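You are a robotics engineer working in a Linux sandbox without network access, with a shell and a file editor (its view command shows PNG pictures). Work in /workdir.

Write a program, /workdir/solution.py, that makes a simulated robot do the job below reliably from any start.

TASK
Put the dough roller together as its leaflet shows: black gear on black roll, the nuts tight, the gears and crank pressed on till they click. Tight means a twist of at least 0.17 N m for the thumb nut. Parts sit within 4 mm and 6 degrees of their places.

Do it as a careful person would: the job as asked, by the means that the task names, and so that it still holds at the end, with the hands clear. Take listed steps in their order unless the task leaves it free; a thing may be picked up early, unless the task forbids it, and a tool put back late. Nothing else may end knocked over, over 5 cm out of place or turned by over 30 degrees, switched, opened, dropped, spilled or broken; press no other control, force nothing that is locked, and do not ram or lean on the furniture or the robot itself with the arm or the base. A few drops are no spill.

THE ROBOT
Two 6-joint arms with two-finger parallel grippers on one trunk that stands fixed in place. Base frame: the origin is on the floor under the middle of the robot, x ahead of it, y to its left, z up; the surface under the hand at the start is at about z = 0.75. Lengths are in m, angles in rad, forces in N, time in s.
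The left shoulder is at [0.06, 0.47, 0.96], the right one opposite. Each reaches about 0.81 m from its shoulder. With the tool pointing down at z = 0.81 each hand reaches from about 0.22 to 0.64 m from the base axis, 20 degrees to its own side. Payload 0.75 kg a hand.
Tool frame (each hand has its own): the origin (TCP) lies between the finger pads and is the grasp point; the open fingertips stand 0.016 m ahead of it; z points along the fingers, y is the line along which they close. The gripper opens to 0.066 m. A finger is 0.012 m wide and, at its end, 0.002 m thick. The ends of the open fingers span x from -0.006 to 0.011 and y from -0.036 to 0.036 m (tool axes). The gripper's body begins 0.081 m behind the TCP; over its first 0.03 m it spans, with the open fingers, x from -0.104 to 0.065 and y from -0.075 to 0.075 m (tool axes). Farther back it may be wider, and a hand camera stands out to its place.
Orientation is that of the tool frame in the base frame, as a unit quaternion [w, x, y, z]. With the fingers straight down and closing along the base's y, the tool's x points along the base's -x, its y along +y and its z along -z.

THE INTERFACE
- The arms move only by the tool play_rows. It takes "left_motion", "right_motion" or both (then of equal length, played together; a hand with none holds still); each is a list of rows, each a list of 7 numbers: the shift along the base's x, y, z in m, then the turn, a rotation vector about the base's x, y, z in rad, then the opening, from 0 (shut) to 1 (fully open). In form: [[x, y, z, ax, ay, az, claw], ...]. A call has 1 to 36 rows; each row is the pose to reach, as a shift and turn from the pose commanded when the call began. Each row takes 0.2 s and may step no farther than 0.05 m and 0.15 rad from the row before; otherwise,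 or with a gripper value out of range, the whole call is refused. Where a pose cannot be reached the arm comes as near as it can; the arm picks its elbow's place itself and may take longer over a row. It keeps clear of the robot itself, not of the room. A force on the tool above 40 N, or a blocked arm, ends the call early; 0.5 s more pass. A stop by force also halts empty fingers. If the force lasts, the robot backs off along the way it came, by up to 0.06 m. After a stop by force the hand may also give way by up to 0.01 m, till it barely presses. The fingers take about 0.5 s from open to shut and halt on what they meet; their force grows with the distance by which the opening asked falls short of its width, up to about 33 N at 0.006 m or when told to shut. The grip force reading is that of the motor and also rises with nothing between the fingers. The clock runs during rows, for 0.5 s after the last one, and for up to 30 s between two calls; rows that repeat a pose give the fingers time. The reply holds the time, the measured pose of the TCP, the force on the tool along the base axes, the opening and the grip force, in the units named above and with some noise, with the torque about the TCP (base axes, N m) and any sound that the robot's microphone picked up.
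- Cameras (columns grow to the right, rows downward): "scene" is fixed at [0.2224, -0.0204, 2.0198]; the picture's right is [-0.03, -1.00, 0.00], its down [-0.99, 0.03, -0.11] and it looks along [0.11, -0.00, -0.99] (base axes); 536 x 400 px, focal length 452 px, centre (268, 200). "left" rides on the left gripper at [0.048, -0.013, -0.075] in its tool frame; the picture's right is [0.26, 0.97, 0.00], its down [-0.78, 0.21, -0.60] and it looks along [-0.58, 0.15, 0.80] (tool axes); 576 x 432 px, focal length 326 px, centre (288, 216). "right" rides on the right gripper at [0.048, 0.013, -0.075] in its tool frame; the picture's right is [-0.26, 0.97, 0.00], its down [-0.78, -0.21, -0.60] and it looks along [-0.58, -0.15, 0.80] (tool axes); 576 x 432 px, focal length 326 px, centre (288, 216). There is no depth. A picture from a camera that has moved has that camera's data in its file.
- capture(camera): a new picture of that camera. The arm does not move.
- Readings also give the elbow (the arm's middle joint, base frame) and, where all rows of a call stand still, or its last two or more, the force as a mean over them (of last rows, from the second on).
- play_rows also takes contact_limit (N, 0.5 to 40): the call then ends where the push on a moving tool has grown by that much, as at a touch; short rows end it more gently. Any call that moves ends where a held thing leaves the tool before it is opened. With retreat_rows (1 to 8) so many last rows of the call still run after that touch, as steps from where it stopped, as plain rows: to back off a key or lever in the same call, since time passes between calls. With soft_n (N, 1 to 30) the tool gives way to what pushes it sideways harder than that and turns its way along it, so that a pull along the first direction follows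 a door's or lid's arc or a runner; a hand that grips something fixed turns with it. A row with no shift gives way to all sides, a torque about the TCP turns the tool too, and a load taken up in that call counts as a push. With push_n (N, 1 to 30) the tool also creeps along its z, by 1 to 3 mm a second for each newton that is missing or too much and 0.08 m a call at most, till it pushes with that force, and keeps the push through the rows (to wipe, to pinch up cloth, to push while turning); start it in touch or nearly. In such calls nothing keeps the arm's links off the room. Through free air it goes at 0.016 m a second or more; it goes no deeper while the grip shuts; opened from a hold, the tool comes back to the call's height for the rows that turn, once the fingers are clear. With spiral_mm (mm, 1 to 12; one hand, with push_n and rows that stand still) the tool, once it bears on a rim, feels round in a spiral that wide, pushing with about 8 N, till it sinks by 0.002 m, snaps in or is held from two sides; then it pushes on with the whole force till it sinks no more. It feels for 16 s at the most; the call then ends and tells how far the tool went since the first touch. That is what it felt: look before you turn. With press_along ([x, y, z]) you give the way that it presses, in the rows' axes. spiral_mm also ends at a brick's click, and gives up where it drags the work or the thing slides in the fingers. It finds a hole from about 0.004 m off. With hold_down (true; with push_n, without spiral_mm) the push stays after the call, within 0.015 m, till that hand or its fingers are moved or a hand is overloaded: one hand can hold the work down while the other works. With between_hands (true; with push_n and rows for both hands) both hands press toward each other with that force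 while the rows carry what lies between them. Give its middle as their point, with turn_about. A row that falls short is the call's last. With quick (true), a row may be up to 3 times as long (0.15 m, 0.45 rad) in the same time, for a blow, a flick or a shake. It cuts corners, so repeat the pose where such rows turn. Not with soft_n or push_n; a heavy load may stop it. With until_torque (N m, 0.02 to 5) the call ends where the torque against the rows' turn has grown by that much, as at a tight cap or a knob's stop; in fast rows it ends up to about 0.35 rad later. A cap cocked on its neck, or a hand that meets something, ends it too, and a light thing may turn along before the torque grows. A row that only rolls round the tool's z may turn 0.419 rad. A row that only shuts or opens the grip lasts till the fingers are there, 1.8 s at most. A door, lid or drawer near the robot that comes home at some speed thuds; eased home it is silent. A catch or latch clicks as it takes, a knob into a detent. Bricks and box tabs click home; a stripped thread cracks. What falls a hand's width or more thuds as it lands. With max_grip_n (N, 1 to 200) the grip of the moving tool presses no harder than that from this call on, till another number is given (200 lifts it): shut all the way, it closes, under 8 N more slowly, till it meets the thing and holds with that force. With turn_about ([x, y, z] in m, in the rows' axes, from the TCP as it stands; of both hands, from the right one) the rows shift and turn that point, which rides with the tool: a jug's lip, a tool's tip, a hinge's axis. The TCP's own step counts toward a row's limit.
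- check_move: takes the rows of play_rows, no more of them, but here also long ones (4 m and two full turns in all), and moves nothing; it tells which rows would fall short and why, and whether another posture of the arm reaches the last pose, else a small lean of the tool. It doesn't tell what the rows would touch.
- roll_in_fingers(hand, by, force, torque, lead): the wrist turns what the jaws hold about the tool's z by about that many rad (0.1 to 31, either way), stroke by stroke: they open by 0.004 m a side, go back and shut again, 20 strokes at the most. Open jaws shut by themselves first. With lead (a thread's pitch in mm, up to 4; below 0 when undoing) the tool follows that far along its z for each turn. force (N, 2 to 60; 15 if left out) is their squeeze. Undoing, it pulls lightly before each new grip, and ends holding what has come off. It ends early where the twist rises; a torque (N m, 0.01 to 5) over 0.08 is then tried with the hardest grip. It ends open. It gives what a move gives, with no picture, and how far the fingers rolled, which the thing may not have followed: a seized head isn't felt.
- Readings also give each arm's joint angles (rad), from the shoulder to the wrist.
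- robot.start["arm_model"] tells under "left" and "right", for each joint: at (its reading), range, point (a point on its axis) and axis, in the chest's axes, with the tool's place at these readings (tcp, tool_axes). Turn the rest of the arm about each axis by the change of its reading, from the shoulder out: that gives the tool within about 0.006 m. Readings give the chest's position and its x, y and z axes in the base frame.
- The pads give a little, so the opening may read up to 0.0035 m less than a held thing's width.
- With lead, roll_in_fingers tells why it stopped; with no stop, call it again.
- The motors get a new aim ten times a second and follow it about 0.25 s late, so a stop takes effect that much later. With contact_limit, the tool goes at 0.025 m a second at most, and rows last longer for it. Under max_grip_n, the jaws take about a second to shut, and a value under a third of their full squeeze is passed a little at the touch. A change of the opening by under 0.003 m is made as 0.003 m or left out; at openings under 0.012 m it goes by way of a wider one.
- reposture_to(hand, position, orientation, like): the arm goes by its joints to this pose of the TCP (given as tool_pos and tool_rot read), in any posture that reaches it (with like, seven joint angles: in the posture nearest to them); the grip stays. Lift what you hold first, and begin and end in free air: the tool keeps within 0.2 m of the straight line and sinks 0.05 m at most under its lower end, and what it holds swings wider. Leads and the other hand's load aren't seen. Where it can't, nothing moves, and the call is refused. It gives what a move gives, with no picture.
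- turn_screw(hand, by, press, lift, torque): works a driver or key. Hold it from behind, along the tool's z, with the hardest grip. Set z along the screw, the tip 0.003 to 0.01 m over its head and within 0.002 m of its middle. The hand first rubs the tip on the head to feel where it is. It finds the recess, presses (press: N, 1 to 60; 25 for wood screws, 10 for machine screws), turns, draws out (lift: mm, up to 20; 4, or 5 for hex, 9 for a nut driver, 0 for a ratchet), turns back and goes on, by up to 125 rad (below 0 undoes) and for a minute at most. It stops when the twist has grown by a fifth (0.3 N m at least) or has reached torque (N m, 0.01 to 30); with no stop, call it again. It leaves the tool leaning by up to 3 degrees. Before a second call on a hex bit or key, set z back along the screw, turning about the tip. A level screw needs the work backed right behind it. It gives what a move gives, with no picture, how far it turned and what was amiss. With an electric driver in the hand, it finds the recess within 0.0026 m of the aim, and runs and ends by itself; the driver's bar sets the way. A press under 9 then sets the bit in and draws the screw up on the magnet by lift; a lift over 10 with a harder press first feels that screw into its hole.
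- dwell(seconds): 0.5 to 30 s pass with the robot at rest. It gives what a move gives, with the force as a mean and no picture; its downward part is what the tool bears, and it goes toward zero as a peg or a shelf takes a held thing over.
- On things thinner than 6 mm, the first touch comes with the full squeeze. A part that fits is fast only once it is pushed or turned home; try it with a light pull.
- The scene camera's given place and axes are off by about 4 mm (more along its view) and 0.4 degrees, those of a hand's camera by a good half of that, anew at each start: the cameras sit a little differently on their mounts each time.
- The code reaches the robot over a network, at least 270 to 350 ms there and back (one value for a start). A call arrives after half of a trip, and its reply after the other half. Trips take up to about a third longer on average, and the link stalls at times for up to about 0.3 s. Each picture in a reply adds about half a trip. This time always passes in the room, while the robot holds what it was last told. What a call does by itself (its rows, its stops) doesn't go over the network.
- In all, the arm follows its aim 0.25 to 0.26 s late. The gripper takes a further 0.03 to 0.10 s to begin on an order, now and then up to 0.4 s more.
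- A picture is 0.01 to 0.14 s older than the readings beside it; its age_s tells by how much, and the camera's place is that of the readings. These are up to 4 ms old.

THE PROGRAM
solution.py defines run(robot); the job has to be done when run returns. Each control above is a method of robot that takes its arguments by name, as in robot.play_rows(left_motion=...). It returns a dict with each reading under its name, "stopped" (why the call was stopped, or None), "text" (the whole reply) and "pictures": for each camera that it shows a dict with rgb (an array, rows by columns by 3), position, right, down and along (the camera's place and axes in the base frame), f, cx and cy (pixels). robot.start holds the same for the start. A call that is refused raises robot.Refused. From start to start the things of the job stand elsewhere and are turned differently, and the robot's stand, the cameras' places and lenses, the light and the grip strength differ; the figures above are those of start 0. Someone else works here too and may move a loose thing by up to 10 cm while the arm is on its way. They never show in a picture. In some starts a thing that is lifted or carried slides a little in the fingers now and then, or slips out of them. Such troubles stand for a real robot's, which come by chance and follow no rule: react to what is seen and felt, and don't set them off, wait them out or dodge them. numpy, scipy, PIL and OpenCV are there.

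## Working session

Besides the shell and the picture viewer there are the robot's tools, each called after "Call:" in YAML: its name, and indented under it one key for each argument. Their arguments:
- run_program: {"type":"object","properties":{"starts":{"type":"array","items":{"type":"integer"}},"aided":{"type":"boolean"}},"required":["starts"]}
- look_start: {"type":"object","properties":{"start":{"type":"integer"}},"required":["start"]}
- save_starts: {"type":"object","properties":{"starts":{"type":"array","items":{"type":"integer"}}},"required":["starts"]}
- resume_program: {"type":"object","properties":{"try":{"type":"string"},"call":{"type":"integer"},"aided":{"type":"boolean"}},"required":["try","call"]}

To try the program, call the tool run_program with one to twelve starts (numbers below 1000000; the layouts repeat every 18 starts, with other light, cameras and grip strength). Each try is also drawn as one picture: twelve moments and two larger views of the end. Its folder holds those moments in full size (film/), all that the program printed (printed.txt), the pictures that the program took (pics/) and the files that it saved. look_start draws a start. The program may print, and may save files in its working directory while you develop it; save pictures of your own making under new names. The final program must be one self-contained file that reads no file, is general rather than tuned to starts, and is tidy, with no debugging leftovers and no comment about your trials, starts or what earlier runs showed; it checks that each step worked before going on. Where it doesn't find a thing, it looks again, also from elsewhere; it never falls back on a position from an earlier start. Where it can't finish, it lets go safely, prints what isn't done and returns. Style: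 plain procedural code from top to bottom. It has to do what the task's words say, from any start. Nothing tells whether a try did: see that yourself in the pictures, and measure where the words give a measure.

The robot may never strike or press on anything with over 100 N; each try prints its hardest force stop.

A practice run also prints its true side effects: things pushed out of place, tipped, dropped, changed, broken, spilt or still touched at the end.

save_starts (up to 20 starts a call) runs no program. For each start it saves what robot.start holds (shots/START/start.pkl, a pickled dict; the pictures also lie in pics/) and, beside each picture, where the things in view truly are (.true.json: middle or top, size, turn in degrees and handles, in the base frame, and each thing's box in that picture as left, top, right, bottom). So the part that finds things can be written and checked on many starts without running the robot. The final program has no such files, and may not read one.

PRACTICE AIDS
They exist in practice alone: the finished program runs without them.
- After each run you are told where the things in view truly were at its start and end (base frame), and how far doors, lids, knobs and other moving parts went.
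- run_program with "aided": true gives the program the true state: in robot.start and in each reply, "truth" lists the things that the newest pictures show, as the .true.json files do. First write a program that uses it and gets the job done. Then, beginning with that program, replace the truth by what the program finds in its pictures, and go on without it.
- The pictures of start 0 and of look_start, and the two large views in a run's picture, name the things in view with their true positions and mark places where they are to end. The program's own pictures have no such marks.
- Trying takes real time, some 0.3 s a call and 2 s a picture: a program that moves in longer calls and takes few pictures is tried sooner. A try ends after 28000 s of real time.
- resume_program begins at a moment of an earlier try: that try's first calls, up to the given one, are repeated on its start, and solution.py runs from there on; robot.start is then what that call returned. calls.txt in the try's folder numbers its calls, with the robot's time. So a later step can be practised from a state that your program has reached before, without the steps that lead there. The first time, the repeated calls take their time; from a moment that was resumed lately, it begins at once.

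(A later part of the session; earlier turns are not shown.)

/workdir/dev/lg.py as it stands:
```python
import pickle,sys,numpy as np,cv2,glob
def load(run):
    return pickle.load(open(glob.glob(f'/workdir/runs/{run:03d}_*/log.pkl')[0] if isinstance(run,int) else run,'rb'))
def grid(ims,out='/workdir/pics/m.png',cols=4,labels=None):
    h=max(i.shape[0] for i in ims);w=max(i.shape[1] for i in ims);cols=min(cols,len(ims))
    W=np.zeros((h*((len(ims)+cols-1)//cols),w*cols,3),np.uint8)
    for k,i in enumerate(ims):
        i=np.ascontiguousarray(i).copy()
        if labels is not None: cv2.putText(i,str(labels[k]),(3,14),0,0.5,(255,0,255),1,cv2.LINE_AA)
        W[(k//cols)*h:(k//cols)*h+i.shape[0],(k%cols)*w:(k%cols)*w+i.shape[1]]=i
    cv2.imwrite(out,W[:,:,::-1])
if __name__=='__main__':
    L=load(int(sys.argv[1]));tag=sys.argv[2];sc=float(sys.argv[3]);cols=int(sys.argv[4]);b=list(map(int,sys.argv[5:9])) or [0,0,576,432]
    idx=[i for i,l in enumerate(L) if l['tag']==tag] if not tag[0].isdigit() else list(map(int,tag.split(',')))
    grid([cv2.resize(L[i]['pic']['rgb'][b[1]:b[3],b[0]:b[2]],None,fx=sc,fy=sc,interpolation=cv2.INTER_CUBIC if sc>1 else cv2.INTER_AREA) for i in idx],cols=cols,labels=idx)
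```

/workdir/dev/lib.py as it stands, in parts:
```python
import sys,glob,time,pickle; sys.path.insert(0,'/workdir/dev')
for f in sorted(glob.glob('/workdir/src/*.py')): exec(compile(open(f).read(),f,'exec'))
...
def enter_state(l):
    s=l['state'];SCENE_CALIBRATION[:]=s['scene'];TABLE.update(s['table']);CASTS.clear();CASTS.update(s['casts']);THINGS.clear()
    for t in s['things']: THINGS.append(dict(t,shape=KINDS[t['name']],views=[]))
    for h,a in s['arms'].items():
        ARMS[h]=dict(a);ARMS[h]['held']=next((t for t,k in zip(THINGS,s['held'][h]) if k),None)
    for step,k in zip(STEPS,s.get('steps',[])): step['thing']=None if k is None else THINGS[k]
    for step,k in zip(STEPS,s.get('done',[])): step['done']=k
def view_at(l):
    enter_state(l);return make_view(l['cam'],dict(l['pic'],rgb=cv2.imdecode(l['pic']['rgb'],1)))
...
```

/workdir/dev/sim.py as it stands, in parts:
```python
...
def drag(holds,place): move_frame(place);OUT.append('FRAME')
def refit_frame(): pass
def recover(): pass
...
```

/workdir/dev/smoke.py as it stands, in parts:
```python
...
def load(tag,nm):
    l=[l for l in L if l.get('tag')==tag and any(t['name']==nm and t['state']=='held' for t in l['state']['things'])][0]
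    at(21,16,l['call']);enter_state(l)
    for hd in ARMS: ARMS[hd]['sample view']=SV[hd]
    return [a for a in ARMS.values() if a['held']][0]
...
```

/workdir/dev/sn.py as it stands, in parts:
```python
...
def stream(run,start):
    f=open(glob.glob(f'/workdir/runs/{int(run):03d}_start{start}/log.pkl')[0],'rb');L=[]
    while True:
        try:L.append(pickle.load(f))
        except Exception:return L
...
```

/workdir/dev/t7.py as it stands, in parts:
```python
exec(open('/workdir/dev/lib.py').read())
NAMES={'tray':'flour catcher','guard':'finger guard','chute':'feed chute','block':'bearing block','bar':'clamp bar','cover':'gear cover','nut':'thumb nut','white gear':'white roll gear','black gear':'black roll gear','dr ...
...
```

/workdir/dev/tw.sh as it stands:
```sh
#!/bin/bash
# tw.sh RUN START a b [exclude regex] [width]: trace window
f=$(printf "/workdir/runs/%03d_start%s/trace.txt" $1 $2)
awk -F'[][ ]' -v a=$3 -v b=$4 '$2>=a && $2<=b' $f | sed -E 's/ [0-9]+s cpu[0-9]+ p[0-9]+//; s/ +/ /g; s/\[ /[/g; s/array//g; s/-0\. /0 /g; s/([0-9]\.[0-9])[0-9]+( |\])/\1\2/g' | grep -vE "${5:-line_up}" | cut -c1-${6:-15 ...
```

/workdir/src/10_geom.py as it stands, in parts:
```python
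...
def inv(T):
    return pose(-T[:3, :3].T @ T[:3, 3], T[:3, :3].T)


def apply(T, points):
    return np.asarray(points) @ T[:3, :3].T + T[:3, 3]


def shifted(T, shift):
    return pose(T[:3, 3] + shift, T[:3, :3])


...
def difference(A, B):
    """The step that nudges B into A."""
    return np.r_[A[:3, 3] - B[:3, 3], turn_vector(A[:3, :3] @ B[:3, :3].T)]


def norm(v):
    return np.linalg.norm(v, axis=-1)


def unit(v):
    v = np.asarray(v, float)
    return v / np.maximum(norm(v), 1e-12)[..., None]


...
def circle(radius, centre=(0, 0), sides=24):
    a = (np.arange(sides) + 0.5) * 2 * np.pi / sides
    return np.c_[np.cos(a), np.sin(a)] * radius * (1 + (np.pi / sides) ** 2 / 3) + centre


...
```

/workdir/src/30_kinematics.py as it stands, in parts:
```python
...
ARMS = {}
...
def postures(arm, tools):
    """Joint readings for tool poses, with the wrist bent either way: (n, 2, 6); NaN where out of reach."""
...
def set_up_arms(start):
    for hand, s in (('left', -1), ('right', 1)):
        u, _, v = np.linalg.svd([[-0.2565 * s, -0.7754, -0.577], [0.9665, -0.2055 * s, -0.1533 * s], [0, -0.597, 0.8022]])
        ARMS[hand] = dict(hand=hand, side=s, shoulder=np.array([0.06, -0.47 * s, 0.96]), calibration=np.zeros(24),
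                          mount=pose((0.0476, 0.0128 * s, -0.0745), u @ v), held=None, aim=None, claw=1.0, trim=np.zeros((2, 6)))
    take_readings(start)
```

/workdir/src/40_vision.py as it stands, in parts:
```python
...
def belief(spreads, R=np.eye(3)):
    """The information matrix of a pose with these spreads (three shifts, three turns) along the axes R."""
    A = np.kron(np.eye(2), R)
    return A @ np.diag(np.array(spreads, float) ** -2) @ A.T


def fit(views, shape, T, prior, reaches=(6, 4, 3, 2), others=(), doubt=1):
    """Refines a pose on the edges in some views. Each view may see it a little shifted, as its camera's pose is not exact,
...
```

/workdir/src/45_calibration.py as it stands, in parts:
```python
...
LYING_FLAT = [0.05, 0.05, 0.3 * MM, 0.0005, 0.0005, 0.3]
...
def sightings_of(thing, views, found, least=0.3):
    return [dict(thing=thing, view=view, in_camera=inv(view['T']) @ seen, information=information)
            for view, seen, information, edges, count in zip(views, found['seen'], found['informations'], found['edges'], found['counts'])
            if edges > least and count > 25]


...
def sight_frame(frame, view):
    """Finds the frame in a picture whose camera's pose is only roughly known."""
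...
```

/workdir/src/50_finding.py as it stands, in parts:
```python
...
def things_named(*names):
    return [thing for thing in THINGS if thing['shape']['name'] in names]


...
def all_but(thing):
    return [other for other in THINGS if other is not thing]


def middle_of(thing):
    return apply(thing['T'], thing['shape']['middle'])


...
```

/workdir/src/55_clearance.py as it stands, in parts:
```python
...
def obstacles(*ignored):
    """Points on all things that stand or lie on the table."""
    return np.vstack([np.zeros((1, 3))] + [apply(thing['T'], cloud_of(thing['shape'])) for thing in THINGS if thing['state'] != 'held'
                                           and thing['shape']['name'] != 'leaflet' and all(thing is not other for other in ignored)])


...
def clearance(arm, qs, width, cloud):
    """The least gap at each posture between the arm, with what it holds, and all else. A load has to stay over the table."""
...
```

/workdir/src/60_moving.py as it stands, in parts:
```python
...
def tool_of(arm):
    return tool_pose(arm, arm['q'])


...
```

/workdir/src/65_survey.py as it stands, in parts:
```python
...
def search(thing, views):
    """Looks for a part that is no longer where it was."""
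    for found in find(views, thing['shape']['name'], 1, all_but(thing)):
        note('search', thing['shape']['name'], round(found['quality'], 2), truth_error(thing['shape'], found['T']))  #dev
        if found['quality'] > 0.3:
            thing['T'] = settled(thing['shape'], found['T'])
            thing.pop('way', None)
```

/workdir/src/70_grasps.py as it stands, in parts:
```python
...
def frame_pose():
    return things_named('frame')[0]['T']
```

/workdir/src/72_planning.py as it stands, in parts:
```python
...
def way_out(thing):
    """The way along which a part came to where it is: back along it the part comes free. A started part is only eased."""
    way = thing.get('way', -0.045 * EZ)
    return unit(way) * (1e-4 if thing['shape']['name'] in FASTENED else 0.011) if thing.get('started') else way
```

```bash
cd /workdir && sed -n '/^\[124[0-9] /,$p' runs/036_start1056/trace.txt | grep -v "line_up\|  frame \|pushing\|strokes\|held\|sight" | cut -c1-200 | head -90
```

```text
[1240 2640s cpu112 p237]   press 12 left -4.9 F [-0.7, -14.6, -0.8] T [0.35, 0.07, 0.4] w 0.0189 g 32.7 [ 1.33 -0.47  0.64 -0.5   0.13 -0.23]
[1241 2642s cpu112 p237] play_rows None heard: snap
[1241 2642s cpu112 p237]   press 12 left -5.6 F [-4.3, -17.6, 0.6] T [0.47, -0.04, 0.36] w 0.0189 g 32.9 [ 1.52 -0.51  0.51 -0.5   0.24 -0.29]
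[1245 2673s cpu112 p237] dwell None 
[1245 2673s cpu112 p237] STEP crank done
[1251 2694s cpu113 p239] inspect guard 0.75 at [729. 305. 752.] up [-0.   -0.91  0.42] err [-1. -1.  0.] tilt 64
[1251 2694s cpu114 p239] PLAN guard inf
[1251 2694s cpu128 p239] PUSH guard left  [14.57  3.22  0.    0.   -0.   10.78] [ 0.56 -0.23 -0.8 ] [-23.06   9.97  65.61]
[1262 2738s cpu129 p241] inspect guard 0.74 at [744. 304. 753.] up [-0.   -0.9   0.44] err [-2. -0.  1.] tilt 64
[1262 2738s cpu129 p241] PLAN guard inf
[1262 2738s cpu140 p241] PUSH guard left  [12.16 12.14  0.   -0.    0.   11.08] [ 0.51 -0.35 -0.79] [-36.81  11.29  65.06]
[1274 2779s cpu141 p243] inspect guard 0.74 at [762. 308. 752.] up [-0.01 -0.91  0.42] err [-0. -0. -0.] tilt 64
[1274 2779s cpu142 p243] PLAN guard inf
[1274 2779s cpu151 p243] PUSH guard left drag [-18.81  -8.21   0.     0.     0.     0.  ] [ 0.51 -0.57 -0.64] [ 42.91 -13.7   50.94]
[1288 2824s cpu152 p245] inspect guard 0.79 at [747. 296. 751.] up [-0.01 -0.9   0.43] err [-0. -1. -1.] tilt 64
[1288 2824s cpu152 p245] PLAN guard inf
[1288 2824s cpu164 p245] PUSH guard left  [13.35 47.5   0.   -0.   -0.    4.71] [ 0.66 -0.15 -0.73] [-24.39   1.56  63.5 ]
[1300 2872s cpu165 p247] inspect guard 0.75 at [767. 330. 752.] up [-0.01 -0.9   0.43] err [-1. -2. -0.] tilt 64
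[1300 2872s cpu165 p247] PLAN guard inf
[1300 2872s cpu175 p247] PUSH guard left  [-19.92  -1.75   0.    -0.     0.    15.2 ] [ 0.52  0.08 -0.85] [39.43 -9.44 22.5 ]
[1312 2911s cpu176 p249] inspect guard 0.74 at [752. 316. 752.] up [-0.01 -0.9   0.43] err [-1. -1. -0.] tilt 64
[1312 2911s cpu178 p249] PLAN guard inf
[1316 2922s cpu180 p251] inspect chute 0.7 at [703. 173. 769.] up [ 0.01 -0.88  0.48] err [-2. -0. -0.] tilt 62
[1324 2943s cpu181 p253]   at grasp [-0.22  0.62 -0.8 ] 
[1325 2944s cpu181 p253]   grip 2.2 of 2.5
[1331 2957s cpu181 p255]   down 0.003 [0.78 0.96 3.51]
[1338 2975s cpu182 p257] inspect guard 0.76 at [752. 316. 752.] up [-0.02 -0.9   0.43] err [-1. -1. -0.] tilt 64
[1338 2975s cpu183 p257] PLAN guard inf
[1342 2985s cpu185 p259] inspect chute 0.74 at [569. 117. 764.] up [ 0.   -0.92  0.39] err [-1. -1. -1.] tilt 68
[1352 3004s cpu186 p261]   at grasp [0.11 0.32 0.9 ] 
[1353 3005s cpu186 p261]   grip 2.2 of 2.5
[1359 3015s cpu186 p263]   down 0.003 [ 0.09 -0.78  2.29]
[1366 3032s cpu187 p265] inspect guard 0.77 at [752. 315. 752.] up [-0.01 -0.9   0.44] err [-1. -2.  0.] tilt 64
[1366 3032s cpu188 p265] PLAN guard inf
[1370 3044s cpu190 p267] inspect chute 0.71 at [569. 117. 764.] up [-0.   -0.92  0.38] err [-2. -1. -1.] tilt 68
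[1380 3062s cpu191 p269]   at grasp [0.2  0.75 0.45] 
[1381 3064s cpu191 p269]   grip 2.2 of 2.5
[1387 3074s cpu191 p271]   down 0.003 [ 1.69 -0.69  2.63]
[1394 3087s cpu192 p273] inspect guard 0.75 at [752. 315. 752.] up [-0.01 -0.9   0.43] err [-1. -2. -0.] tilt 64
[1394 3087s cpu192 p273] PLAN guard inf
[1398 3098s cpu195 p275] inspect chute 0.71 at [572. 118. 765.] up [-0.   -0.92  0.38] err [-1. -1.  0.] tilt 68
[1406 3115s cpu196 p277]   at grasp [-0.37  0.53  0.45] 
[1407 3116s cpu196 p277]   grip 2.2 of 2.5
[1413 3126s cpu196 p279]   down 0.003 [ 0.56 -0.29  2.48]
[1420 3139s cpu197 p281] inspect guard 0.76 at [752. 315. 752.] up [-0.01 -0.9   0.43] err [-1. -2. -0.] tilt 64
[1420 3139s cpu197 p281] PLAN guard inf
[1424 3150s cpu200 p283] inspect chute 0.7 at [570. 118. 765.] up [ 0.   -0.92  0.39] err [-2. -1. -0.] tilt 68
[1436 3174s cpu201 p285]   at grasp [ 0.5  -0.19  0.58] 
[1437 3175s cpu201 p285]   grip 2.2 of 2.5
[1443 3186s cpu201 p287]   down 0.003 [ 2.8  -1.72  5.04]
[1450 3203s cpu202 p289] inspect guard 0.77 at [753. 316. 751.] up [-0.01 -0.9   0.43] err [ 0. -1. -1.] tilt 64
[1450 3203s cpu202 p289] PLAN guard inf
[1454 3213s cpu204 p291] inspect chute 0.67 at [573. 115. 764.] up [ 0.   -0.93  0.37] err [-1. -1. -1.] tilt 68
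[1463 3230s cpu205 p293]   at grasp [0.22 0.7  0.46] 
[1464 3231s cpu205 p293]   grip 2.2 of 2.5
[1470 3242s cpu206 p295]   down 0.003 [-0.01  0.19  2.72]
[1477 3256s cpu207 p297] inspect guard 0.78 at [752. 316. 752.] up [-0.01 -0.9   0.43] err [-1. -1. -0.] tilt 64
[1477 3256s cpu207 p297] PLAN guard inf
[1481 3268s cpu209 p299] inspect chute 0.72 at [569. 118. 765.] up [-0.   -0.92  0.38] err [-2. -1. -0.] tilt 68
[1489 3286s cpu210 p301]   at grasp [-0.36  0.72  0.28] 
[1490 3288s cpu210 p301]   grip 2.2 of 2.5
[1496 3298s cpu210 p303]   down 0.003 [ 1.82 -1.25  2.88]
[1503 3311s cpu211 p305] inspect guard 0.77 at [751. 315. 752.] up [-0.01 -0.9   0.43] err [-2. -2. -0.] tilt 64
[1503 3311s cpu212 p305] PLAN guard inf
[1507 3322s cpu214 p307] inspect chute 0.7 at [571. 117. 765.] up [ 0.   -0.93  0.37] err [-1. -1. -0.] tilt 68
[1517 3340s cpu215 p309]   at grasp [ 0.24 -0.08  1.32] 
[1518 3342s cpu215 p309]   grip 2.2 of 2.5
[1524 3352s cpu215 p311]   down 0.003 [ 1.08 -0.44  2.4 ]
[1531 3366s cpu216 p313] inspect guard 0.75 at [752. 315. 752.] up [-0.01 -0.9   0.44] err [-1. -2.  0.] tilt 64
[1531 3366s cpu217 p313] PLAN guard inf
[1535 3377s cpu219 p315] inspect chute 0.72 at [570. 117. 764.] up [-0.   -0.92  0.38] err [-2. -1. -1.] tilt 68
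[1543 3393s cpu220 p317]   at grasp [-0.37  0.22  0.96] 
[1544 3395s cpu220 p317]   grip 2.2 of 2.5
[1550 3405s cpu220 p319]   down 0.003 [ 0.4  -0.22  2.86]
[1557 3421s cpu221 p321] inspect guard 0.78 at [753. 316. 751.] up [-0.01 -0.9   0.43] err [-0. -1. -1.] tilt 64
[1557 3421s cpu221 p321] PLAN guard inf
[1561 3438s cpu224 p323] inspect chute 0.71 at [569. 119. 766.] up [-0.   -0.93  0.38] err [-2.  0.  1.] tilt 68
[1571 3459s cpu225 p325]   at grasp [0.54 0.29 0.84] 
[1572 3461s cpu225 p325]   grip 2.2 of 2.5
[1573 3463s cpu225 p325] RECOVERY SETBACK the chute has slipped out of the fingers
[1581 3479s cpu226 p327] inspect guard 0.73 at [753. 316. 751.] up [-0.01 -0.9   0.43] err [-0. -1. -1.] tilt 64
[1581 3479s cpu226 p327] PLAN guard inf
[1586 3499s cpu229 p329] inspect chute 0.7 at [570. 121. 765.] up [-0.01 -0.93  0.38] err [-2.  1. -0.] tilt 68
[1592 3510s cpu230 p331]   at grasp [0.89 0.14 0.51] 
[1593 3512s cpu230 p331]   grip 2.2 of 2.5
[1599 3522s cpu230 p333]   down 0.003 [ 0.79 -0.28  2.74]
[1606 3537s cpu231 p335] inspect guard 0.74 at [752. 316. 752.] up [-0.01 -0.9   0.43] err [-1. -1. -0.] tilt 64
[1606 3537s cpu231 p335] PLAN guard inf
[1610 3547s cpu234 p337] inspect chute 0.68 at [570. 117. 764.] up [ 0.   -0.93  0.37] err [-1.  0. -1.] tilt 68
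[1621 3569s cpu234 p339]   at grasp [-0.14  0.86  0.55] 
```

```bash
cd /workdir && dev/tw.sh 036 1022 1540 1556 XXX 220; python3 dev/sn.py 036 1022 1543-1556,held 2>&1 | tail -2
```

```text
3awk: fatal: cannot open file `/workdir/runs/030_start1022/trace.txt' for reading: No such file or directory
```

```bash
cd /workdir && dev/tw.sh 36 1022 1540 1556 XXX 220; dev/tw.sh 36 1022 1604 1622 XXX 220; python3 dev/sn.py 36 1022 1543-1556,held 2>&1 | tail -2
```

```text
[1541] held 0.6 0.7 [151] 1 [-0.0 0.7 0.7 -0.0 0.0 -0.3] [-0.0 0.7 0.2 1.7 -0.1 -0.4] 58.0
[1543] held 0.7 0.7 [149] 1 [-0.0 -0.2 0.5 0.1 -0.1 0.1] [-0.0 -0.2 0.4 0.6 -0.1 0.1] 58.0
[1543] frame 0.0 0.0 [0] [0. 0. 0. 0. 0. 0.]
[1544] line_up 1 0.36
[1545] held 0.7 0.7 [149] 1 [-0.0 -0.2 0.6 0.1 -0.1 0.1] [-0.0 -0.3 0.4 0.6 -0.2 0.2 ] 58.0
[1545] frame 0.0 0.0 [0] [0. 0. 0. 0. 0. 0.]
[1554] line_up 7 1.53
[1555] held 0.3 0.7 [150] 11 [0.1 0.6 -0.9 -0.0 0.0 -0.2] [-1.5 0.9 -5.3 4.2 -12.7 -2.1 ] 57.7
[1555] SLID 16.7
[1555] frame 0.4 0.6 [77] [-0.7 2.5 1.2 -0.2 -0.0 -0.6]
[1555] SETBACK out of reach
[1604] REFUSED reposture_to it found no way there; nothing moved [1.172768958475236, 0.6946367418590647, 0.0, 0.8924799123421174, 1.2186657990790133, -0.3190120875853641, 0.9] [1.0 0.7 0.8 0.8 0.2 1.4]
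[1607] held 0.7 0.6 [115] 1 [-0.2 0.2 0.8 0.1 -0.0 0.3] [-0.0 0.9 -3.7 -0.6 4.2 1.4] 57.7
[1607] frame 0.2 0.1 [23] [0.0 3.3 0.4 0.2 -0.0 0.2]
[1611] line_up 3 0.99
[1612] held 0.7 0.7 [115] 1 [-0.1 0.2 0.8 0.0 -0.1 0.3] [-0.0 0.2 0.7 0.2 -0.5 0.4] 57.7
[1612] frame 0.2 0.1 [18] [2.9 2.0 1.3 0.2 -0.2 -0.0]
[1621] line_up 7 1.43
[1622] held 0.2 0.8 [117] 11 [-0.2 0.2 1.1 -0.0 -0.0 0.0] [0.7 -0.6 -6.7 -4.7 11.9 -1.1] 57.2
[1622] SLID 19.5
[1622] frame 0.5 0.4 [91] [-2.2 3.7 1.7 0.3 0.1 -0.2]
[1622] SETBACK out of reach
3
```

View /workdir/pics/m.png

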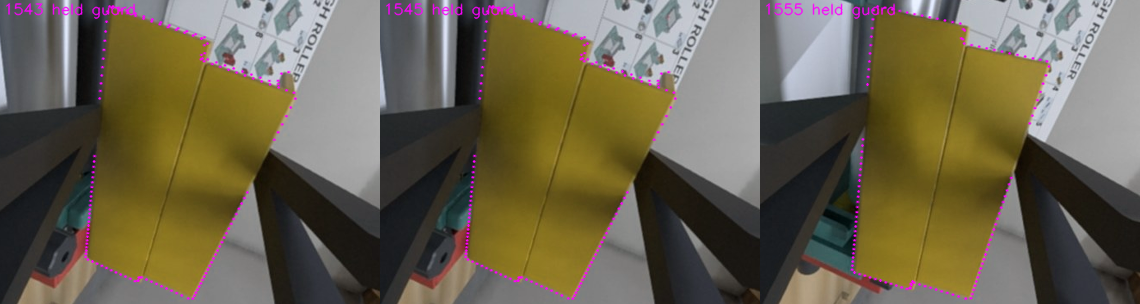

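```bash
cd /workdir && grep "frame refit\|drag \[" runs/036_start1022/trace.txt | cut -c1-200; python3 - <<'E'
import re,glob,numpy as np
np.set_printoptions(precision=1,suppress=True,linewidth=170)
for f in sorted(glob.glob('/workdir/runs/036_start*/trace.txt')):
    R=[];un=0;n=0
    for l in open(f):
        m=re.search(r'\]   frame ([\d.]+) ([\d.]+) \[([^\]]*)\] \[([^\]]*)\]',l)
        if m:
            c=list(map(int,m[3].split()))
            if len(c)==1:
                n+=1
                if c[0]>30 and max(float(m[1]),float(m[2]))>0.25: R.append(list(map(float,m[4].split())))
                else: un+=1
    R=np.array(R)
    print(f[-19:-10],n,'unseen',un,'median',np.median(R,0),'sd',R.std(0)[:3])
E
grep "  frame " runs/036_start1022/trace.txt | cut -c1-120 | sed -n '1,200p' | awk 'NR%5==0'
```

```text
[97 281s cpu46 p32]   drag [-63.18 -55.     0.     0.02   0.01   5.97] [0. 0. 0.] [[-1.1, 0.2, 0.2], [0.1, 0.8, -0.2]]
[98 285s cpu47 p32]   drag [-35.24 -29.38   0.     0.02   0.01   7.54] [-7.82 -5.77  0.  ] [[7.0, 3.7, 0.1], [11.6, 9.7, 0.1]]
[99 289s cpu47 p32]   drag [-7.94 -4.26  0.    0.02  0.01  6.46] [-14.17  -9.18   0.  ] [[8.1, 10.1, -3.2], [6.1, 7.3, 2.8]]
[100 292s cpu47 p32]   drag [-0.03  1.02  0.    0.02  0.01  4.2 ] [-14.2   -8.36   0.  ] [[10.0, 6.0, 0.6], [1.4, 0.9, -1.3]]
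[101 296s cpu47 p32]   drag [0.01 2.41 0.   0.02 0.01 4.26] [-14.19  -6.43   0.  ] [[11.1, 2.3, 0.4], [3.5, 1.3, 0.3]]
[102 300s cpu47 p32]   drag [0.77 2.02 0.   0.02 0.01 3.68] [-13.58  -4.81   0.  ] [[12.6, 0.5, 0.5], [1.5, -0.9, 0.2]]
[103 304s cpu47 p32]   drag [1.62 1.6  0.   0.02 0.01 3.18] [-12.29  -3.53   0.  ] [[11.2, 0.2, -0.2], [-1.8, -3.5, 0.1]]
[104 308s cpu47 p32]   drag [2.23 1.85 0.   0.01 0.01 2.38] [-10.5   -2.06   0.  ] [[14.0, -8.4, -1.1], [-1.2, -2.0, 1.9]]
[105 312s cpu47 p32]   drag [3.54 0.97 0.   0.01 0.01 1.27] [-7.67 -1.28  0.  ] [[9.0, -3.5, -0.4], [-6.7, -3.0, 1.2]]
[106 315s cpu47 p32]   drag [3.6  0.93 0.   0.01 0.01 0.68] [-4.79 -0.54  0.  ] [[9.1, -4.2, 0.7], [-8.9, -4.1, 1.9]]
[107 319s cpu47 p32]   drag [3.34 0.31 0.   0.01 0.01 0.09] [-2.12 -0.29  0.  ] [[7.9, -4.5, -0.5], [-10.5, -5.2, 3.6]]
[108 323s cpu47 p32]   drag [ 2.3  -0.42  0.    0.01  0.01 -0.99] [-0.28 -0.62  0.  ] [[6.7, -4.8, -0.1], [-11.0, -4.7, 1.6]]
[129 369s cpu49 p38] frame refit [0.61 0.65 0.43 0.34 0.42 0.41] [ 8.52 11.69  8.4   5.85  8.88  9.47] at [ 387. -118.  807.] up [-0.  0.  1.] err [ -2. -10.   0.] tilt 0
[1518 3279s cpu184 p319] PUSH guard left drag [61.2  72.22  0.    0.    0.    0.  ] [ 0.54  0.09 -0.84] [-14.09 -10.51  39.58]
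start1008 58 unseen 4 median [ 0.2  0.4  0.1  0.1 -0.   0.1] sd [0.7 0.6 0.7]
start1014 65 unseen 0 median [ 0.7  0.2 -0.1  0.  -0.   0. ] sd [0.9 1.1 0.9]
start1016 77 unseen 1 median [ 1.2  0.4  0.1  0.  -0.1  0. ] sd [1.1 1.1 0.9]
start1017 54 unseen 0 median [ 0.4 -0.   0.1 -0.  -0.   0. ] sd [0.6 1.  0.8]
start1019 60 unseen 2 median [ 0.2 -1.2 -0.5 -0.1  0.  -0. ] sd [0.9 1.3 1.2]
start1020 60 unseen 2 median [-0.1  0.8  0.2  0.1  0.   0.1] sd [0.8 1.  0.9]
start1022 95 unseen 14 median [-0.5  3.6  0.2  0.1  0.  -0.3] sd [1.6 2.3 1.5]
start1023 60 unseen 3 median [-0.3 -0.  -0.5  0.   0.   0.1] sd [1.  1.6 1.1]
start1024 89 unseen 2 median [ 2.  -0.3  0.9 -0.1 -0.2  0.1] sd [3.1 1.4 1.6]
start1025 4 unseen 0 median [-0.1 -0.7 -0.1 -0.1  0.1  0.1] sd [0.5 0.6 0.1]
start1038 59 unseen 1 median [0.5 0.6 0.4 0.1 0.  0. ] sd [0.7 0.7 0.8]
start1056 50 unseen 0 median [-0.2  0.7  0.4  0.1  0.1  0. ] sd [0.6 0.7 0.8]
[224 602s cpu61 p70]   frame 0.63 0.63 [441 500 500] [ 1.05  4.48  0.24 -0.08 -0.17 -0.03]
[407 1049s cpu82 p121]   frame 0.59 0.63 [125 500] [ 0.24  4.73 -0.57 -0.23 -0.37 -0.14]
[453 1138s cpu85 p131]   frame 0.36 0.37 [179] [ 0.61  1.13  0.14  1.02 -0.27  0.57]
[480 1193s cpu87 p137]   frame 0.36 0.33 [155] [ 1.35 -0.84  0.16  0.37 -0.25  0.77]
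[522 1291s cpu90 p148]   frame 0.61 0.56 [230] [ 0.61  4.04 -0.18  0.7  -0.35 -1.27]
[548 1356s cpu92 p154]   frame 0.42 0.45 [260] [-0.58  3.94 -0.85  0.29 -0.21 -1.23]
[614 1489s cpu98 p171]   frame 0.25 0.57 [166] [ 1.39  5.5   0.72  0.15 -0.41 -0.01]
[675 1594s cpu102 p182]   frame 0.57 0.58 [139] [-0.88  4.8  -1.18  0.43 -0.03  0.24]
[703 1660s cpu104 p188]   frame 0.55 0.44 [84] [-1.44  3.98 -0.59  0.36  0.1  -0.26]
[759 1777s cpu107 p199]   frame 0.5 0.33 [68] [-0.28  1.62  1.09  0.25  0.08 -0.19]
[772 1807s cpu109 p205]   frame 0.51 0.53 [104] [ 0.74  2.47  0.62  0.18  0.03 -0.44]
[819 1906s cpu118 p217]   frame 0.55 0.55 [500] [-0.67  3.56 -0.13 -0.4  -0.27 -0.69]
[912 2106s cpu124 p229]   frame 0.36 0.59 [118] [-0.43  5.31 -0.29 -0.12  0.04 -0.89]
[998 2286s cpu129 p242]   frame 0.67 0.69 [196 334 408 192] [ 0.22  2.96 -0.65  0.04 -0.2   0.18]
[1149 2548s cpu135 p257]   frame 0.54 0.59 [171] [ 0.2   5.06 -1.7  -0.13  0.16 -0.71]
[1282 2780s cpu140 p273]   frame 0.41 0.39 [185] [-1.59 -0.01 -0.43  0.    0.09 -0.25]
[1343 2894s cpu143 p283]   frame 0.58 0.49 [228] [-1.    4.29  0.18  0.25  0.11 -0.39]
[1446 3109s cpu151 p300]   frame 0.3 0.59 [64] [-0.72  7.43  1.37  0.13  0.11 -0.5 ]
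[1497 3210s cpu157 p317]   frame 0.3 0.5 [46] [ 0.29  6.97  0.94  0.01  0.08 -0.99]
[1612 3508s cpu190 p341]   frame 0.2 0.19 [18] [ 2.9   2.08  1.32  0.21 -0.28 -0.01]
[1706 3700s cpu198 p363]   frame 0.22 0.28 [62] [ 6.62 10.08 -0.05 -0.1  -0.19  3.92]
[1782 3896s cpu243 p383]   frame 0.25 0.27 [27] [ 0.03  3.86  0.56  0.33 -0.04  0.22]
[1796 3924s cpu245 p389]   frame 0.32 0.26 [62] [-2.21  0.64  1.48  0.06  0.16  0.01]
[1873 4117s cpu281 p409]   frame 0.34 0.29 [64] [-2.25  0.63  1.38  0.15  0.19  0.07]
[1977 4297s cpu288 p424]   frame 0.0 0.0 [0] [0. 0. 0. 0. 0. 0.]
[2118 4602s cpu301 p460]   frame 0.65 0.64 [ 93 260] [-1.85  4.12  0.06  0.24  0.2  -0.72]
```

```bash
cd /workdir && grep -H "frame refit" runs/03[0-6]_start*/trace.txt | sed 's/runs.//; s/.trace.txt:\[[^]]*\] frame refit//' | cut -c1-130 | awk '{print}' | sed 's/ at .*//' | tail -50; grep -n "def fit" -A48 src/40_vision.py
```

```text
032_start38 [0.66 0.7  0.67 0.77 0.72 0.77] [0.7  2.03 0.67 0.93 1.04 1.4 ]
032_start40 [0.69 0.68 0.65 0.71 0.75 0.79] [0.59 2.59 1.3  1.13 0.38 1.23]
032_start41 [0.72 0.71 0.76 0.73 0.77 0.73] [0.97 1.53 2.2  2.1  2.27 1.85]
032_start42 [0.69 0.69 0.74 0.71 0.76 0.8 ] [ 5.59  1.43 10.78  3.72  4.78 10.1 ]
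032_start43 [0.64 0.7  0.69 0.76 0.78 0.67] [2.1  2.05 2.33 1.64 2.28 4.44]
032_start43 [0.63 0.67 0.7  0.71 0.67 0.79] [8.35 0.79 2.04 0.45 1.38 2.67]
032_start44 [0.74 0.75 0.75 0.77 0.71 0.78] [3.67 5.08 1.33 1.41 4.32 5.06]
032_start45 [0.72 0.67 0.7  0.74 0.77 0.77] [0.86 1.26 0.59 2.47 3.26 2.26]
032_start47 [0.68 0.66 0.72 0.74 0.73 0.77] [7.49 6.35 6.6  2.74 1.33 3.47]
032_start48 [0.71 0.7  0.71 0.63 0.64 0.69] [1.59 1.19 2.05 2.09 0.67 7.28]
032_start54 [0.69 0.73 0.73 0.78 0.77 0.74] [0.68 1.41 1.97 2.75 1.84 1.35]
032_start54 [0.72 0.72 0.72 0.8  0.77 0.81] [1.54 1.25 1.16 2.73 0.27 2.22]
032_start63 [0.68 0.7  0.69 0.66 0.62 0.7 ] [0.64 2.24 0.62 1.63 0.97 2.95]
032_start66 [0.69 0.65 0.71 0.68 0.74 0.62] [1.01 0.75 1.1  0.42 6.42 0.78]
033_start55 [0.7  0.69 0.73 0.76 0.8  0.71] [4.9  3.95 1.05 2.95 3.28 3.16]
033_start56 [0.67 0.67 0.68 0.73 0.74 0.8 ] [1.18 1.64 1.82 0.56 0.91 0.93]
033_start57 [0.7  0.69 0.66 0.8  0.73 0.68] [0.84 0.31 0.65 0.89 2.29 0.42]
033_start57 [0.69 0.72 0.66 0.72 0.77 0.73] [0.4  1.26 1.65 0.29 0.29 1.01]
033_start58 [0.7  0.7  0.66 0.73 0.8  0.66] [0.84 0.89 2.59 1.62 1.68 2.81]
033_start59 [0.73 0.68 0.72 0.69 0.69 0.73] [2.9  0.36 1.89 1.28 3.76 2.78]
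033_start61 [0.62 0.56 0.77 0.39 0.46 0.35] [6.17 4.35 4.   7.81 1.3  9.04]
033_start64 [0.74 0.71 0.74 0.74 0.79 0.75] [3.78 2.41 0.59 2.38 4.48 1.68]
033_start65 [0.68 0.71 0.72 0.74 0.74 0.68] [5.78 6.6  4.86 4.05 2.18 0.36]
033_start67 [0.62 0.57 0.58 0.7  0.69 0.75] [2.56 0.88 2.97 2.43 0.24 3.55]
033_start72 [0.69 0.71 0.71 0.72 0.71 0.67] [1.53 1.17 3.52 1.26 3.23 0.81]
033_start81 [0.73 0.75 0.74 0.7  0.75 0.69] [1.65 1.47 1.02 1.57 4.9  1.42]
033_start84 [0.71 0.73 0.71 0.76 0.72 0.76] [0.56 0.6  1.2  2.4  1.18 0.72]
036_start1008 [0.67 0.65 0.61 0.72 0.77 0.78] [2.97 3.26 1.86 0.55 1.61 1.58]
036_start1014 [0.7  0.66 0.66 0.72 0.76 0.78] [12.81  4.28  5.26  3.47  3.18 10.49]
036_start1016 [0.74 0.7  0.75 0.7  0.72 0.7 ] [ 3.3   3.32  2.09  1.38 10.51  2.68]
036_start1017 [0.74 0.76 0.73 0.68 0.7  0.76] [1.94 2.44 1.68 2.11 2.93 0.53]
036_start1019 [0.68 0.71 0.71 0.78 0.72 0.79] [2.28 6.06 7.42 1.45 1.02 1.3 ]
036_start1020 [0.74 0.77 0.72 0.75 0.78 0.72] [0.76 0.5  0.64 0.28 2.2  0.84]
036_start1022 [0.61 0.65 0.43 0.34 0.42 0.41] [ 8.52 11.69  8.4   5.85  8.88  9.47]
036_start1023 [0.77 0.75 0.71 0.73 0.71 0.77] [1.96 1.63 0.08 1.89 1.15 1.82]
036_start1024 [0.67 0.61 0.58 0.75 0.72 0.77] [2.61 0.67 1.82 1.97 0.49 2.57]
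036_start1025 [0.6  0.69 0.61 0.7  0.63 0.62] [1.32 0.78 1.03 1.5  0.39 0.44]
036_start1038 [0.61 0.65 0.57 0.7  0.73 0.69] [0.49 1.18 0.6  0.35 3.27 0.46]
036_start1056 [0.67 0.59 0.63 0.76 0.78 0.79] [1.74 0.54 1.28 0.38 3.41 0.9 ]
289:def fit(views, shape, T, prior, reaches=(6, 4, 3, 2), others=(), doubt=1):
290-    """Refines a pose on the edges in some views. Each view may see it a little shifted, as its camera's pose is not exact,
291-    and with its outline a little grown or shrunk, as blur does that."""
292-    expected, n = T, len(views)
293-    seen, growths = [T] * n, np.zeros(n)
294-    links = [np.linalg.inv(camera_doubt(view, T[:3, 3], scale)) for view, scale in zip(views, np.ones(n) * doubt)]
295-    firmness = [(view['blur'] * max(0.35 * MM * view['f'] / norm(apply(T, shape['middle']) - view['T'][:3, 3]), 0.4)) ** -2 for view in views]
296-    for step, reach in enumerate(reaches):
297-        if step % 2 == 0:
298-            samples = [edges_in_view(view, shape, S, others) for view, S in zip(views, seen)]
299-        matches = [edge_matches(view, shape, S, index, outline, growth, reach) if len(index) > 4 else None
300-                   for view, S, (index, outline), growth in zip(views, seen, samples, growths)]
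301-        base, pull = np.zeros((n + 1, 7, n + 1, 7)), np.zeros((n + 1, 7))
302-        base[n, :6, n, :6], base[n, 6, n, 6], pull[n, :6] = prior + sum(links), 1, prior @ difference(expected, T)
303-        for k, link in enumerate(links):
304-            base[k, :6, k, :6], base[k, :6, n, :6], base[n, :6, k, :6], base[k, 6, k, 6] = link, -link, -link, firmness[k]
305-            pull[k] = np.r_[link @ difference(T, seen[k]), -firmness[k] * growths[k]]
306-            pull[n, :6] -= pull[k, :6]
307-        x = np.zeros((n + 1, 7))
308-        for width in np.maximum(reach * np.array([0.6, 0.45, 0.3, 0.25]), 0.7):
309-            H, g, informations = base.copy(), pull.copy(), np.zeros((n, 6, 6))
310-            for k, match in enumerate(matches):
311-                if match:
312-                    offsets, weights, J = match
313-                    shares = weights * np.exp(-0.5 * ((offsets - (J @ x[k])[:, None]) / width) ** 2)
314-                    shares *= 0.4 / (shares.sum(1, keepdims=True) + 0.3)
315-                    own = J.T * shares.sum(1) @ J
316-                    H[k, :, k] += own
317-                    g[k] += J.T @ np.sum(shares * offsets, 1)
318-                    informations[k] = own[:6, :6] - np.outer(own[6, :6], own[6, :6]) / (own[6, 6] + firmness[k])
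319-            x = np.linalg.solve(H.reshape(7 * n + 7, -1), g.ravel()).reshape(-1, 7)
320-        T, seen, growths = nudged(T, x[n, :6]), [nudged(S, move[:6]) for S, move in zip(seen, x)], growths + x[:n, 6]
321-    hits = [np.max(m[1] * np.exp(-0.5 * (m[0] - (m[2] @ move)[:, None]) ** 2), 1) if m else np.zeros(0) for m, move in zip(matches, x)]
322-    return dict(T=T, seen=seen, informations=informations, growths=growths, counts=np.array([len(h) for h in hits]),
323-                edges=np.array([h.mean() if len(h) else 0 for h in hits]))
324-
325-
326-def colour_fit(view, shape, T, others):
327-    """How much of the shape's colour lies inside its outline, and how much beside it."""
328-    eye = apply(inv(T), view['T'][:3, 3])
329-    index, outline = visible_edges(shape, eye)
330-    shares = []
331-    for points in colour_probes(shape, eye, index[outline], 3.5 * norm(eye) / view['f']):
332-        points = apply(T, points)
333-        points = points[unblocked(view, points, others)]
334-        shares.append(colour_share(view, pixels(view['image'], project(view, points)[0]), shape['tint']).mean() if len(points) > 3 else 0.5)
335-    return shares
```

```bash
cd /workdir && cat dev/sn.py | head -30; cat > dev/r1.py <<'E'
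import sys; sys.path.insert(0,'/workdir/dev')
exec(open('/workdir/dev/lib.py').read())
for run,start in [a.split(':') for a in sys.argv[1:]]:
    L=[]
    for l in stream(int(run),int(start)):
        if l.get('where') and 'refit_frame' in l['where']: L.append(l)
        elif len(L)>=6 or (L and l.get('tag')=='ready'): break
    L=L[:6]
    set_up_arms(pickle.load(open('/workdir/shots/0/start.pkl','rb')))
    views=[view_at(l) for l in L]
    for v in views: v['arm']=ARMS[v['arm']['hand']]
    frame=things_named('frame')[0];T0=frame['T']
    def rep(tag,f,t): print(run,start,tag,f['edges'],difference(f['T'],T0)*[1000,1000,1000,57,57,57],round(time.time()-t,1))
    t=time.time();f=fit(views,frame['shape'],T0,belief(LYING_FLAT),(16,12,8,6,4,3),all_but(frame),3);rep('old',f,t)
    for c in np.c_[circle(0.008,sides=4),np.zeros(4)]:
        t=time.time();f=fit(views,frame['shape'],shifted(T0,c),belief(LYING_FLAT),(16,12,8,6,4,3),all_but(frame),3);rep('shift',f,t)
    t=time.time();f=fit(views,frame['shape'],T0,belief(LYING_FLAT),(30,22,16,12,8,6,4,3),all_but(frame),3);rep('wide',f,t)
    t=time.time()
    for v in views:
        s=sight_frame(frame,v)
        print('  single',s and difference(v['T']@s[0]['in_camera'],T0)*[1000,1000,1000,57,57,57])
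    print(round(time.time()-t,1))
E
python3 dev/r1.py 36:1022 33:61 36:1025 33:67
```

```text
# sn.py RUN START [tag-substring|call range a-b] [zoom] : shows snaps with overlay, cropped round the overlay
import sys,glob,pickle,numpy as np,cv2
sys.path.insert(0,'/workdir/dev');from lg import grid
def stream(run,start):
    f=open(glob.glob(f'/workdir/runs/{int(run):03d}_start{start}/log.pkl')[0],'rb');L=[]
    while True:
        try:L.append(pickle.load(f))
        except Exception:return L
if __name__=='__main__':
    L=stream(*sys.argv[1:3]);sel=sys.argv[3].split(',');W=int(sys.argv[4]) if len(sys.argv)>4 else 380;ims=[];lab=[]
    def ok(l):
        r=[s for s in sel if s[0].isdigit()];t=[s for s in sel if not s[0].isdigit()]
        return (not r or any(int(s.split('-')[0])<=l['call']<=int(s.split('-')[-1]) for s in r)) and (not t or any(s in l['tag'] for s in t))
    for l in L:
        if l['cam']=='snap' and ok(l):
            im=cv2.imdecode(l['jpg'],1);uv=l['uv']
            if len(uv):c=(uv.min(0)+uv.max(0))/2;s=np.clip(np.ptp(uv,axis=0).max()*1.3,130,576)
            else:c=np.array([288,216]);s=576
            k=W/s;o=c-np.array([s,s*.8])/2
            im=cv2.warpAffine(im,np.array([[k,0,-o[0]*k],[0,k,-o[1]*k]]),(W,int(W*.8)),flags=cv2.INTER_CUBIC)
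            for p in (uv-o)*k:cv2.circle(im,tuple(int(x) for x in np.round(p*16)),11,(255,0,255),-1,cv2.LINE_AA,4)
            ims.append(im);lab.append(f"{l['call']} {l['tag']}")
    print(len(ims));grid(ims[:16],cols=max(1,1540//W),labels=lab)
36 1022 old [0.57 0.59 0.64 0.36 0.35 0.39] [-1.77  3.59  0.28  0.03 -0.   -1.  ] 0.2
36 1022 shift [0.69 0.71 0.63 0.62 0.66 0.4 ] [ 0.58 12.77  0.06 -0.   -0.   -0.63] 0.2
36 1022 shift [0.6  0.7  0.63 0.62 0.66 0.66] [-1.67 12.9   0.09 -0.   -0.   -1.12] 0.2
36 1022 shift [0.31 0.54 0.33 0.28 0.25 0.35] [-4.84 -3.73  0.53  0.02 -0.02 -0.76] 0.2
36 1022 shift [0.3  0.46 0.29 0.27 0.24 0.31] [ 6.77 -4.3   0.7   0.01  0.02  0.07] 0.2
36 1022 wide [0.51 0.71 0.63 0.63 0.66 0.66] [-2.18 13.03  0.09 -0.   -0.   -0.98] 0.3
  single [-1.52 12.06  0.82  0.06  0.25 -1.02]
  single [-1.26 12.37  0.3   0.19 -0.08 -1.15]
  single [-0.51 12.24  1.04 -0.04  0.23 -0.95]
  single [-1.07 11.66 -0.78 -0.37 -0.28 -1.22]
  single [-0.47 12.85 -0.26 -0.46 -0.34 -1.33]
  single [ 0.03 13.22 -0.16 -0.31 -0.03 -0.73]
0.9
33 61 old [0.45 0.42 0.69 0.4  0.46 0.61] [ 3.78  6.86  0.17  0.02 -0.    2.79] 0.2
33 61 shift [0.7  0.7  0.74 0.66 0.71 0.62] [ 4.27 13.33  0.08 -0.   -0.    2.72] 0.2
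33 61 shift [0.44 0.44 0.74 0.44 0.71 0.62] [-0.05 12.28 -0.11 -0.   -0.02  2.58] 0.2
33 61 shift [0.3  0.26 0.34 0.27 0.26 0.22] [-9.09 -7.05 -0.11  0.01 -0.03  1.84] 0.2
33 61 shift [0.41 0.31 0.34 0.3  0.43 0.26] [ 5.61 -5.2   0.42  0.02  0.01  2.07] 0.2
33 61 wide [0.7  0.7  0.66 0.66 0.7  0.63] [ 4.77 13.13  0.11  0.    0.    2.6 ] 0.3
  single [ 4.92 11.6   1.34 -0.06  0.11  2.87]
  single [ 5.17 13.08  0.8  -0.16  0.25  2.8 ]
  single [ 4.48 11.57  1.01  0.1  -0.09  2.92]
  single [ 3.87 13.8  -0.16 -0.12 -0.02  2.67]
  single [ 4.54 15.01  0.04 -0.17 -0.46  2.59]
  single [ 4.9  13.74  0.29 -0.1   0.06  2.76]
0.8
36 1025 old [0.59 0.68 0.59 0.68 0.61 0.6 ] [ 0.21 -2.6  -0.   -0.    0.   -0.08] 0.2
36 1025 shift [0.59 0.47 0.41 0.68 0.62 0.6 ] [ 1.18  0.23  0.11 -0.01  0.   -0.18] 0.2
36 1025 shift [0.52 0.43 0.44 0.68 0.62 0.32] [-1.6   3.2  -0.07 -0.01 -0.01 -0.22] 0.2
36 1025 shift [0.59 0.69 0.59 0.68 0.61 0.6 ] [ 0.24 -2.6  -0.   -0.    0.   -0.08] 0.2
36 1025 shift [0.59 0.57 0.59 0.68 0.61 0.6 ] [ 0.72 -2.54  0.04 -0.    0.   -0.21] 0.2
36 1025 wide [0.59 0.68 0.58 0.68 0.61 0.61] [ 0.21 -2.58 -0.   -0.    0.   -0.08] 0.3
  single [ 0.71 -3.14 -0.14 -0.06 -0.05 -0.2 ]
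  single [-0.07 -3.33 -0.16 -0.15  0.05 -0.09]
  single [-0.79 -4.55 -1.15 -0.87  0.13  0.17]
  single [-0.94 -1.59  0.68  0.07 -0.02  0.12]
  single [ 0.05 -3.17  0.27 -0.15 -0.07 -0.03]
  single [ 0.58 -2.83  0.34  0.02 -0.02 -0.06]
0.7
33 67 old [0.6  0.56 0.56 0.68 0.66 0.73] [-0.03  3.8   0.03 -0.    0.    0.25] 0.2
33 67 shift [0.61 0.56 0.57 0.68 0.67 0.73] [-0.05  3.79  0.03 -0.    0.    0.25] 0.2
33 67 shift [0.6  0.56 0.56 0.68 0.54 0.73] [-0.62  3.8   0.02 -0.   -0.    0.18] 0.2
33 67 shift [0.61 0.55 0.3  0.68 0.39 0.73] [-3.22  0.93  0.07  0.   -0.01  0.57] 0.2
33 67 shift [0.53 0.55 0.37 0.48 0.41 0.73] [ 1.39 -0.43  0.13  0.01  0.    0.66] 0.2
33 67 wide [0.6  0.56 0.56 0.68 0.66 0.73] [-0.04  3.8   0.03 -0.    0.    0.24] 0.3
  single [ 0.07  1.58  0.05 -0.2  -0.16  0.19]
  single [ 0.27  2.55 -0.15 -0.29  0.    0.07]
  single [ 0.87  2.55  0.17 -0.07  0.16  0.09]
  single [-1.32  6.23  2.36  0.29  0.05  0.58]
  single [ 0.07  3.58  0.4  -0.06  0.09  0.2 ]
  single [-3.57  4.8   0.27  0.08  0.09  0.57]
0.8
```

```bash
cd /workdir && cat > dev/r2.py <<'E'
import sys; sys.path.insert(0,'/workdir/dev')
exec(open('/workdir/dev/lib.py').read())
L=[l for l in stream(36,1025) if l.get('state')]
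set_up_arms(pickle.load(open('/workdir/shots/0/start.pkl','rb')))
for l in L:
    if l.get('tag')=='ready': enter_state(l); print('guard',middle_of(things_named('guard')[0]))
for l in L[-2:]:
    enter_state(l); arm=ARMS['right']; th=arm['held']
    print(l.get('call'), arm['q'], tool_of(arm)[:3,3], tool_of(arm)[:3,2], th.get('started'), th.get('way'), apply(inv(frame_pose()),(tool_of(arm)@th['in hand'])[:3,3]))
    way,qs=way_out(th),[arm['q']]
    for distance in np.arange(0.005, norm(way) + 0.04, 0.005):
        options = postures(arm, shifted(tool_of(arm), -unit(way) * distance))[0]
        qs += [q for q in options if np.abs(q - qs[-1]).max() < 0.3][:1]
    print(len(qs),clearance(arm, qs, arm['width'], obstacles())*1000)
E
python3 dev/r2.py; grep -n "^\[38[5-8] " runs/036_start1025/trace.txt | head -8 | cut -c1-200; tail -3 runs/036_start1025/calls.txt | cut -c1-300
```

```text
guard [0.7  0.39 0.76]
387 [ 0.83  1.21  0.4  -0.02  1.61  2.22] [ 0.46 -0.04  0.8 ] [-0.03 -0.08 -1.  ] True [-0.   -0.   -0.09] [-0.    0.    0.03]
5 [6.68 5.36 2.11 1.84 1.85]
None [ 0.83  1.23  0.35 -0.03  1.67  2.22] [ 0.46 -0.04  0.8 ] [-0.04 -0.1  -0.99] False None [0.   0.   0.03]
1 [5.25]
97:[387 920s cpu60 p96]   frame 0.67 0.68 [500 500 500] [ 0.27 -0.2   0.15 -0.19 -0.05 -0.1 ]
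98:[387 920s cpu61 p96]   second look 0.74 0.74 [279 211 413] [0.76 0.74 0.77] [-1.71 -0.56  2.26 -0.56  6.07 -0.08] [-1.85 -0.54  2.43 -0.54  6.18 -0.05] at [395. -29. 786.] up [-0.14  0.03  0.99] er
99:[387 920s cpu61 p96] SETBACK the tray has turned too far in the fingers
100:[388 925s cpu63 p96]   not put down no free way
101:[388 925s cpu65 p96]   not put down no free way
102:[388 925s cpu67 p96]   not put down no free way
103:[388 925s cpu69 p96]   not put down no free way
104:[388 925s cpu71 p96]   not put down no free way
386 920.5 s play_rows
387 920.8 s capture
388 924.7 s play_rows
```

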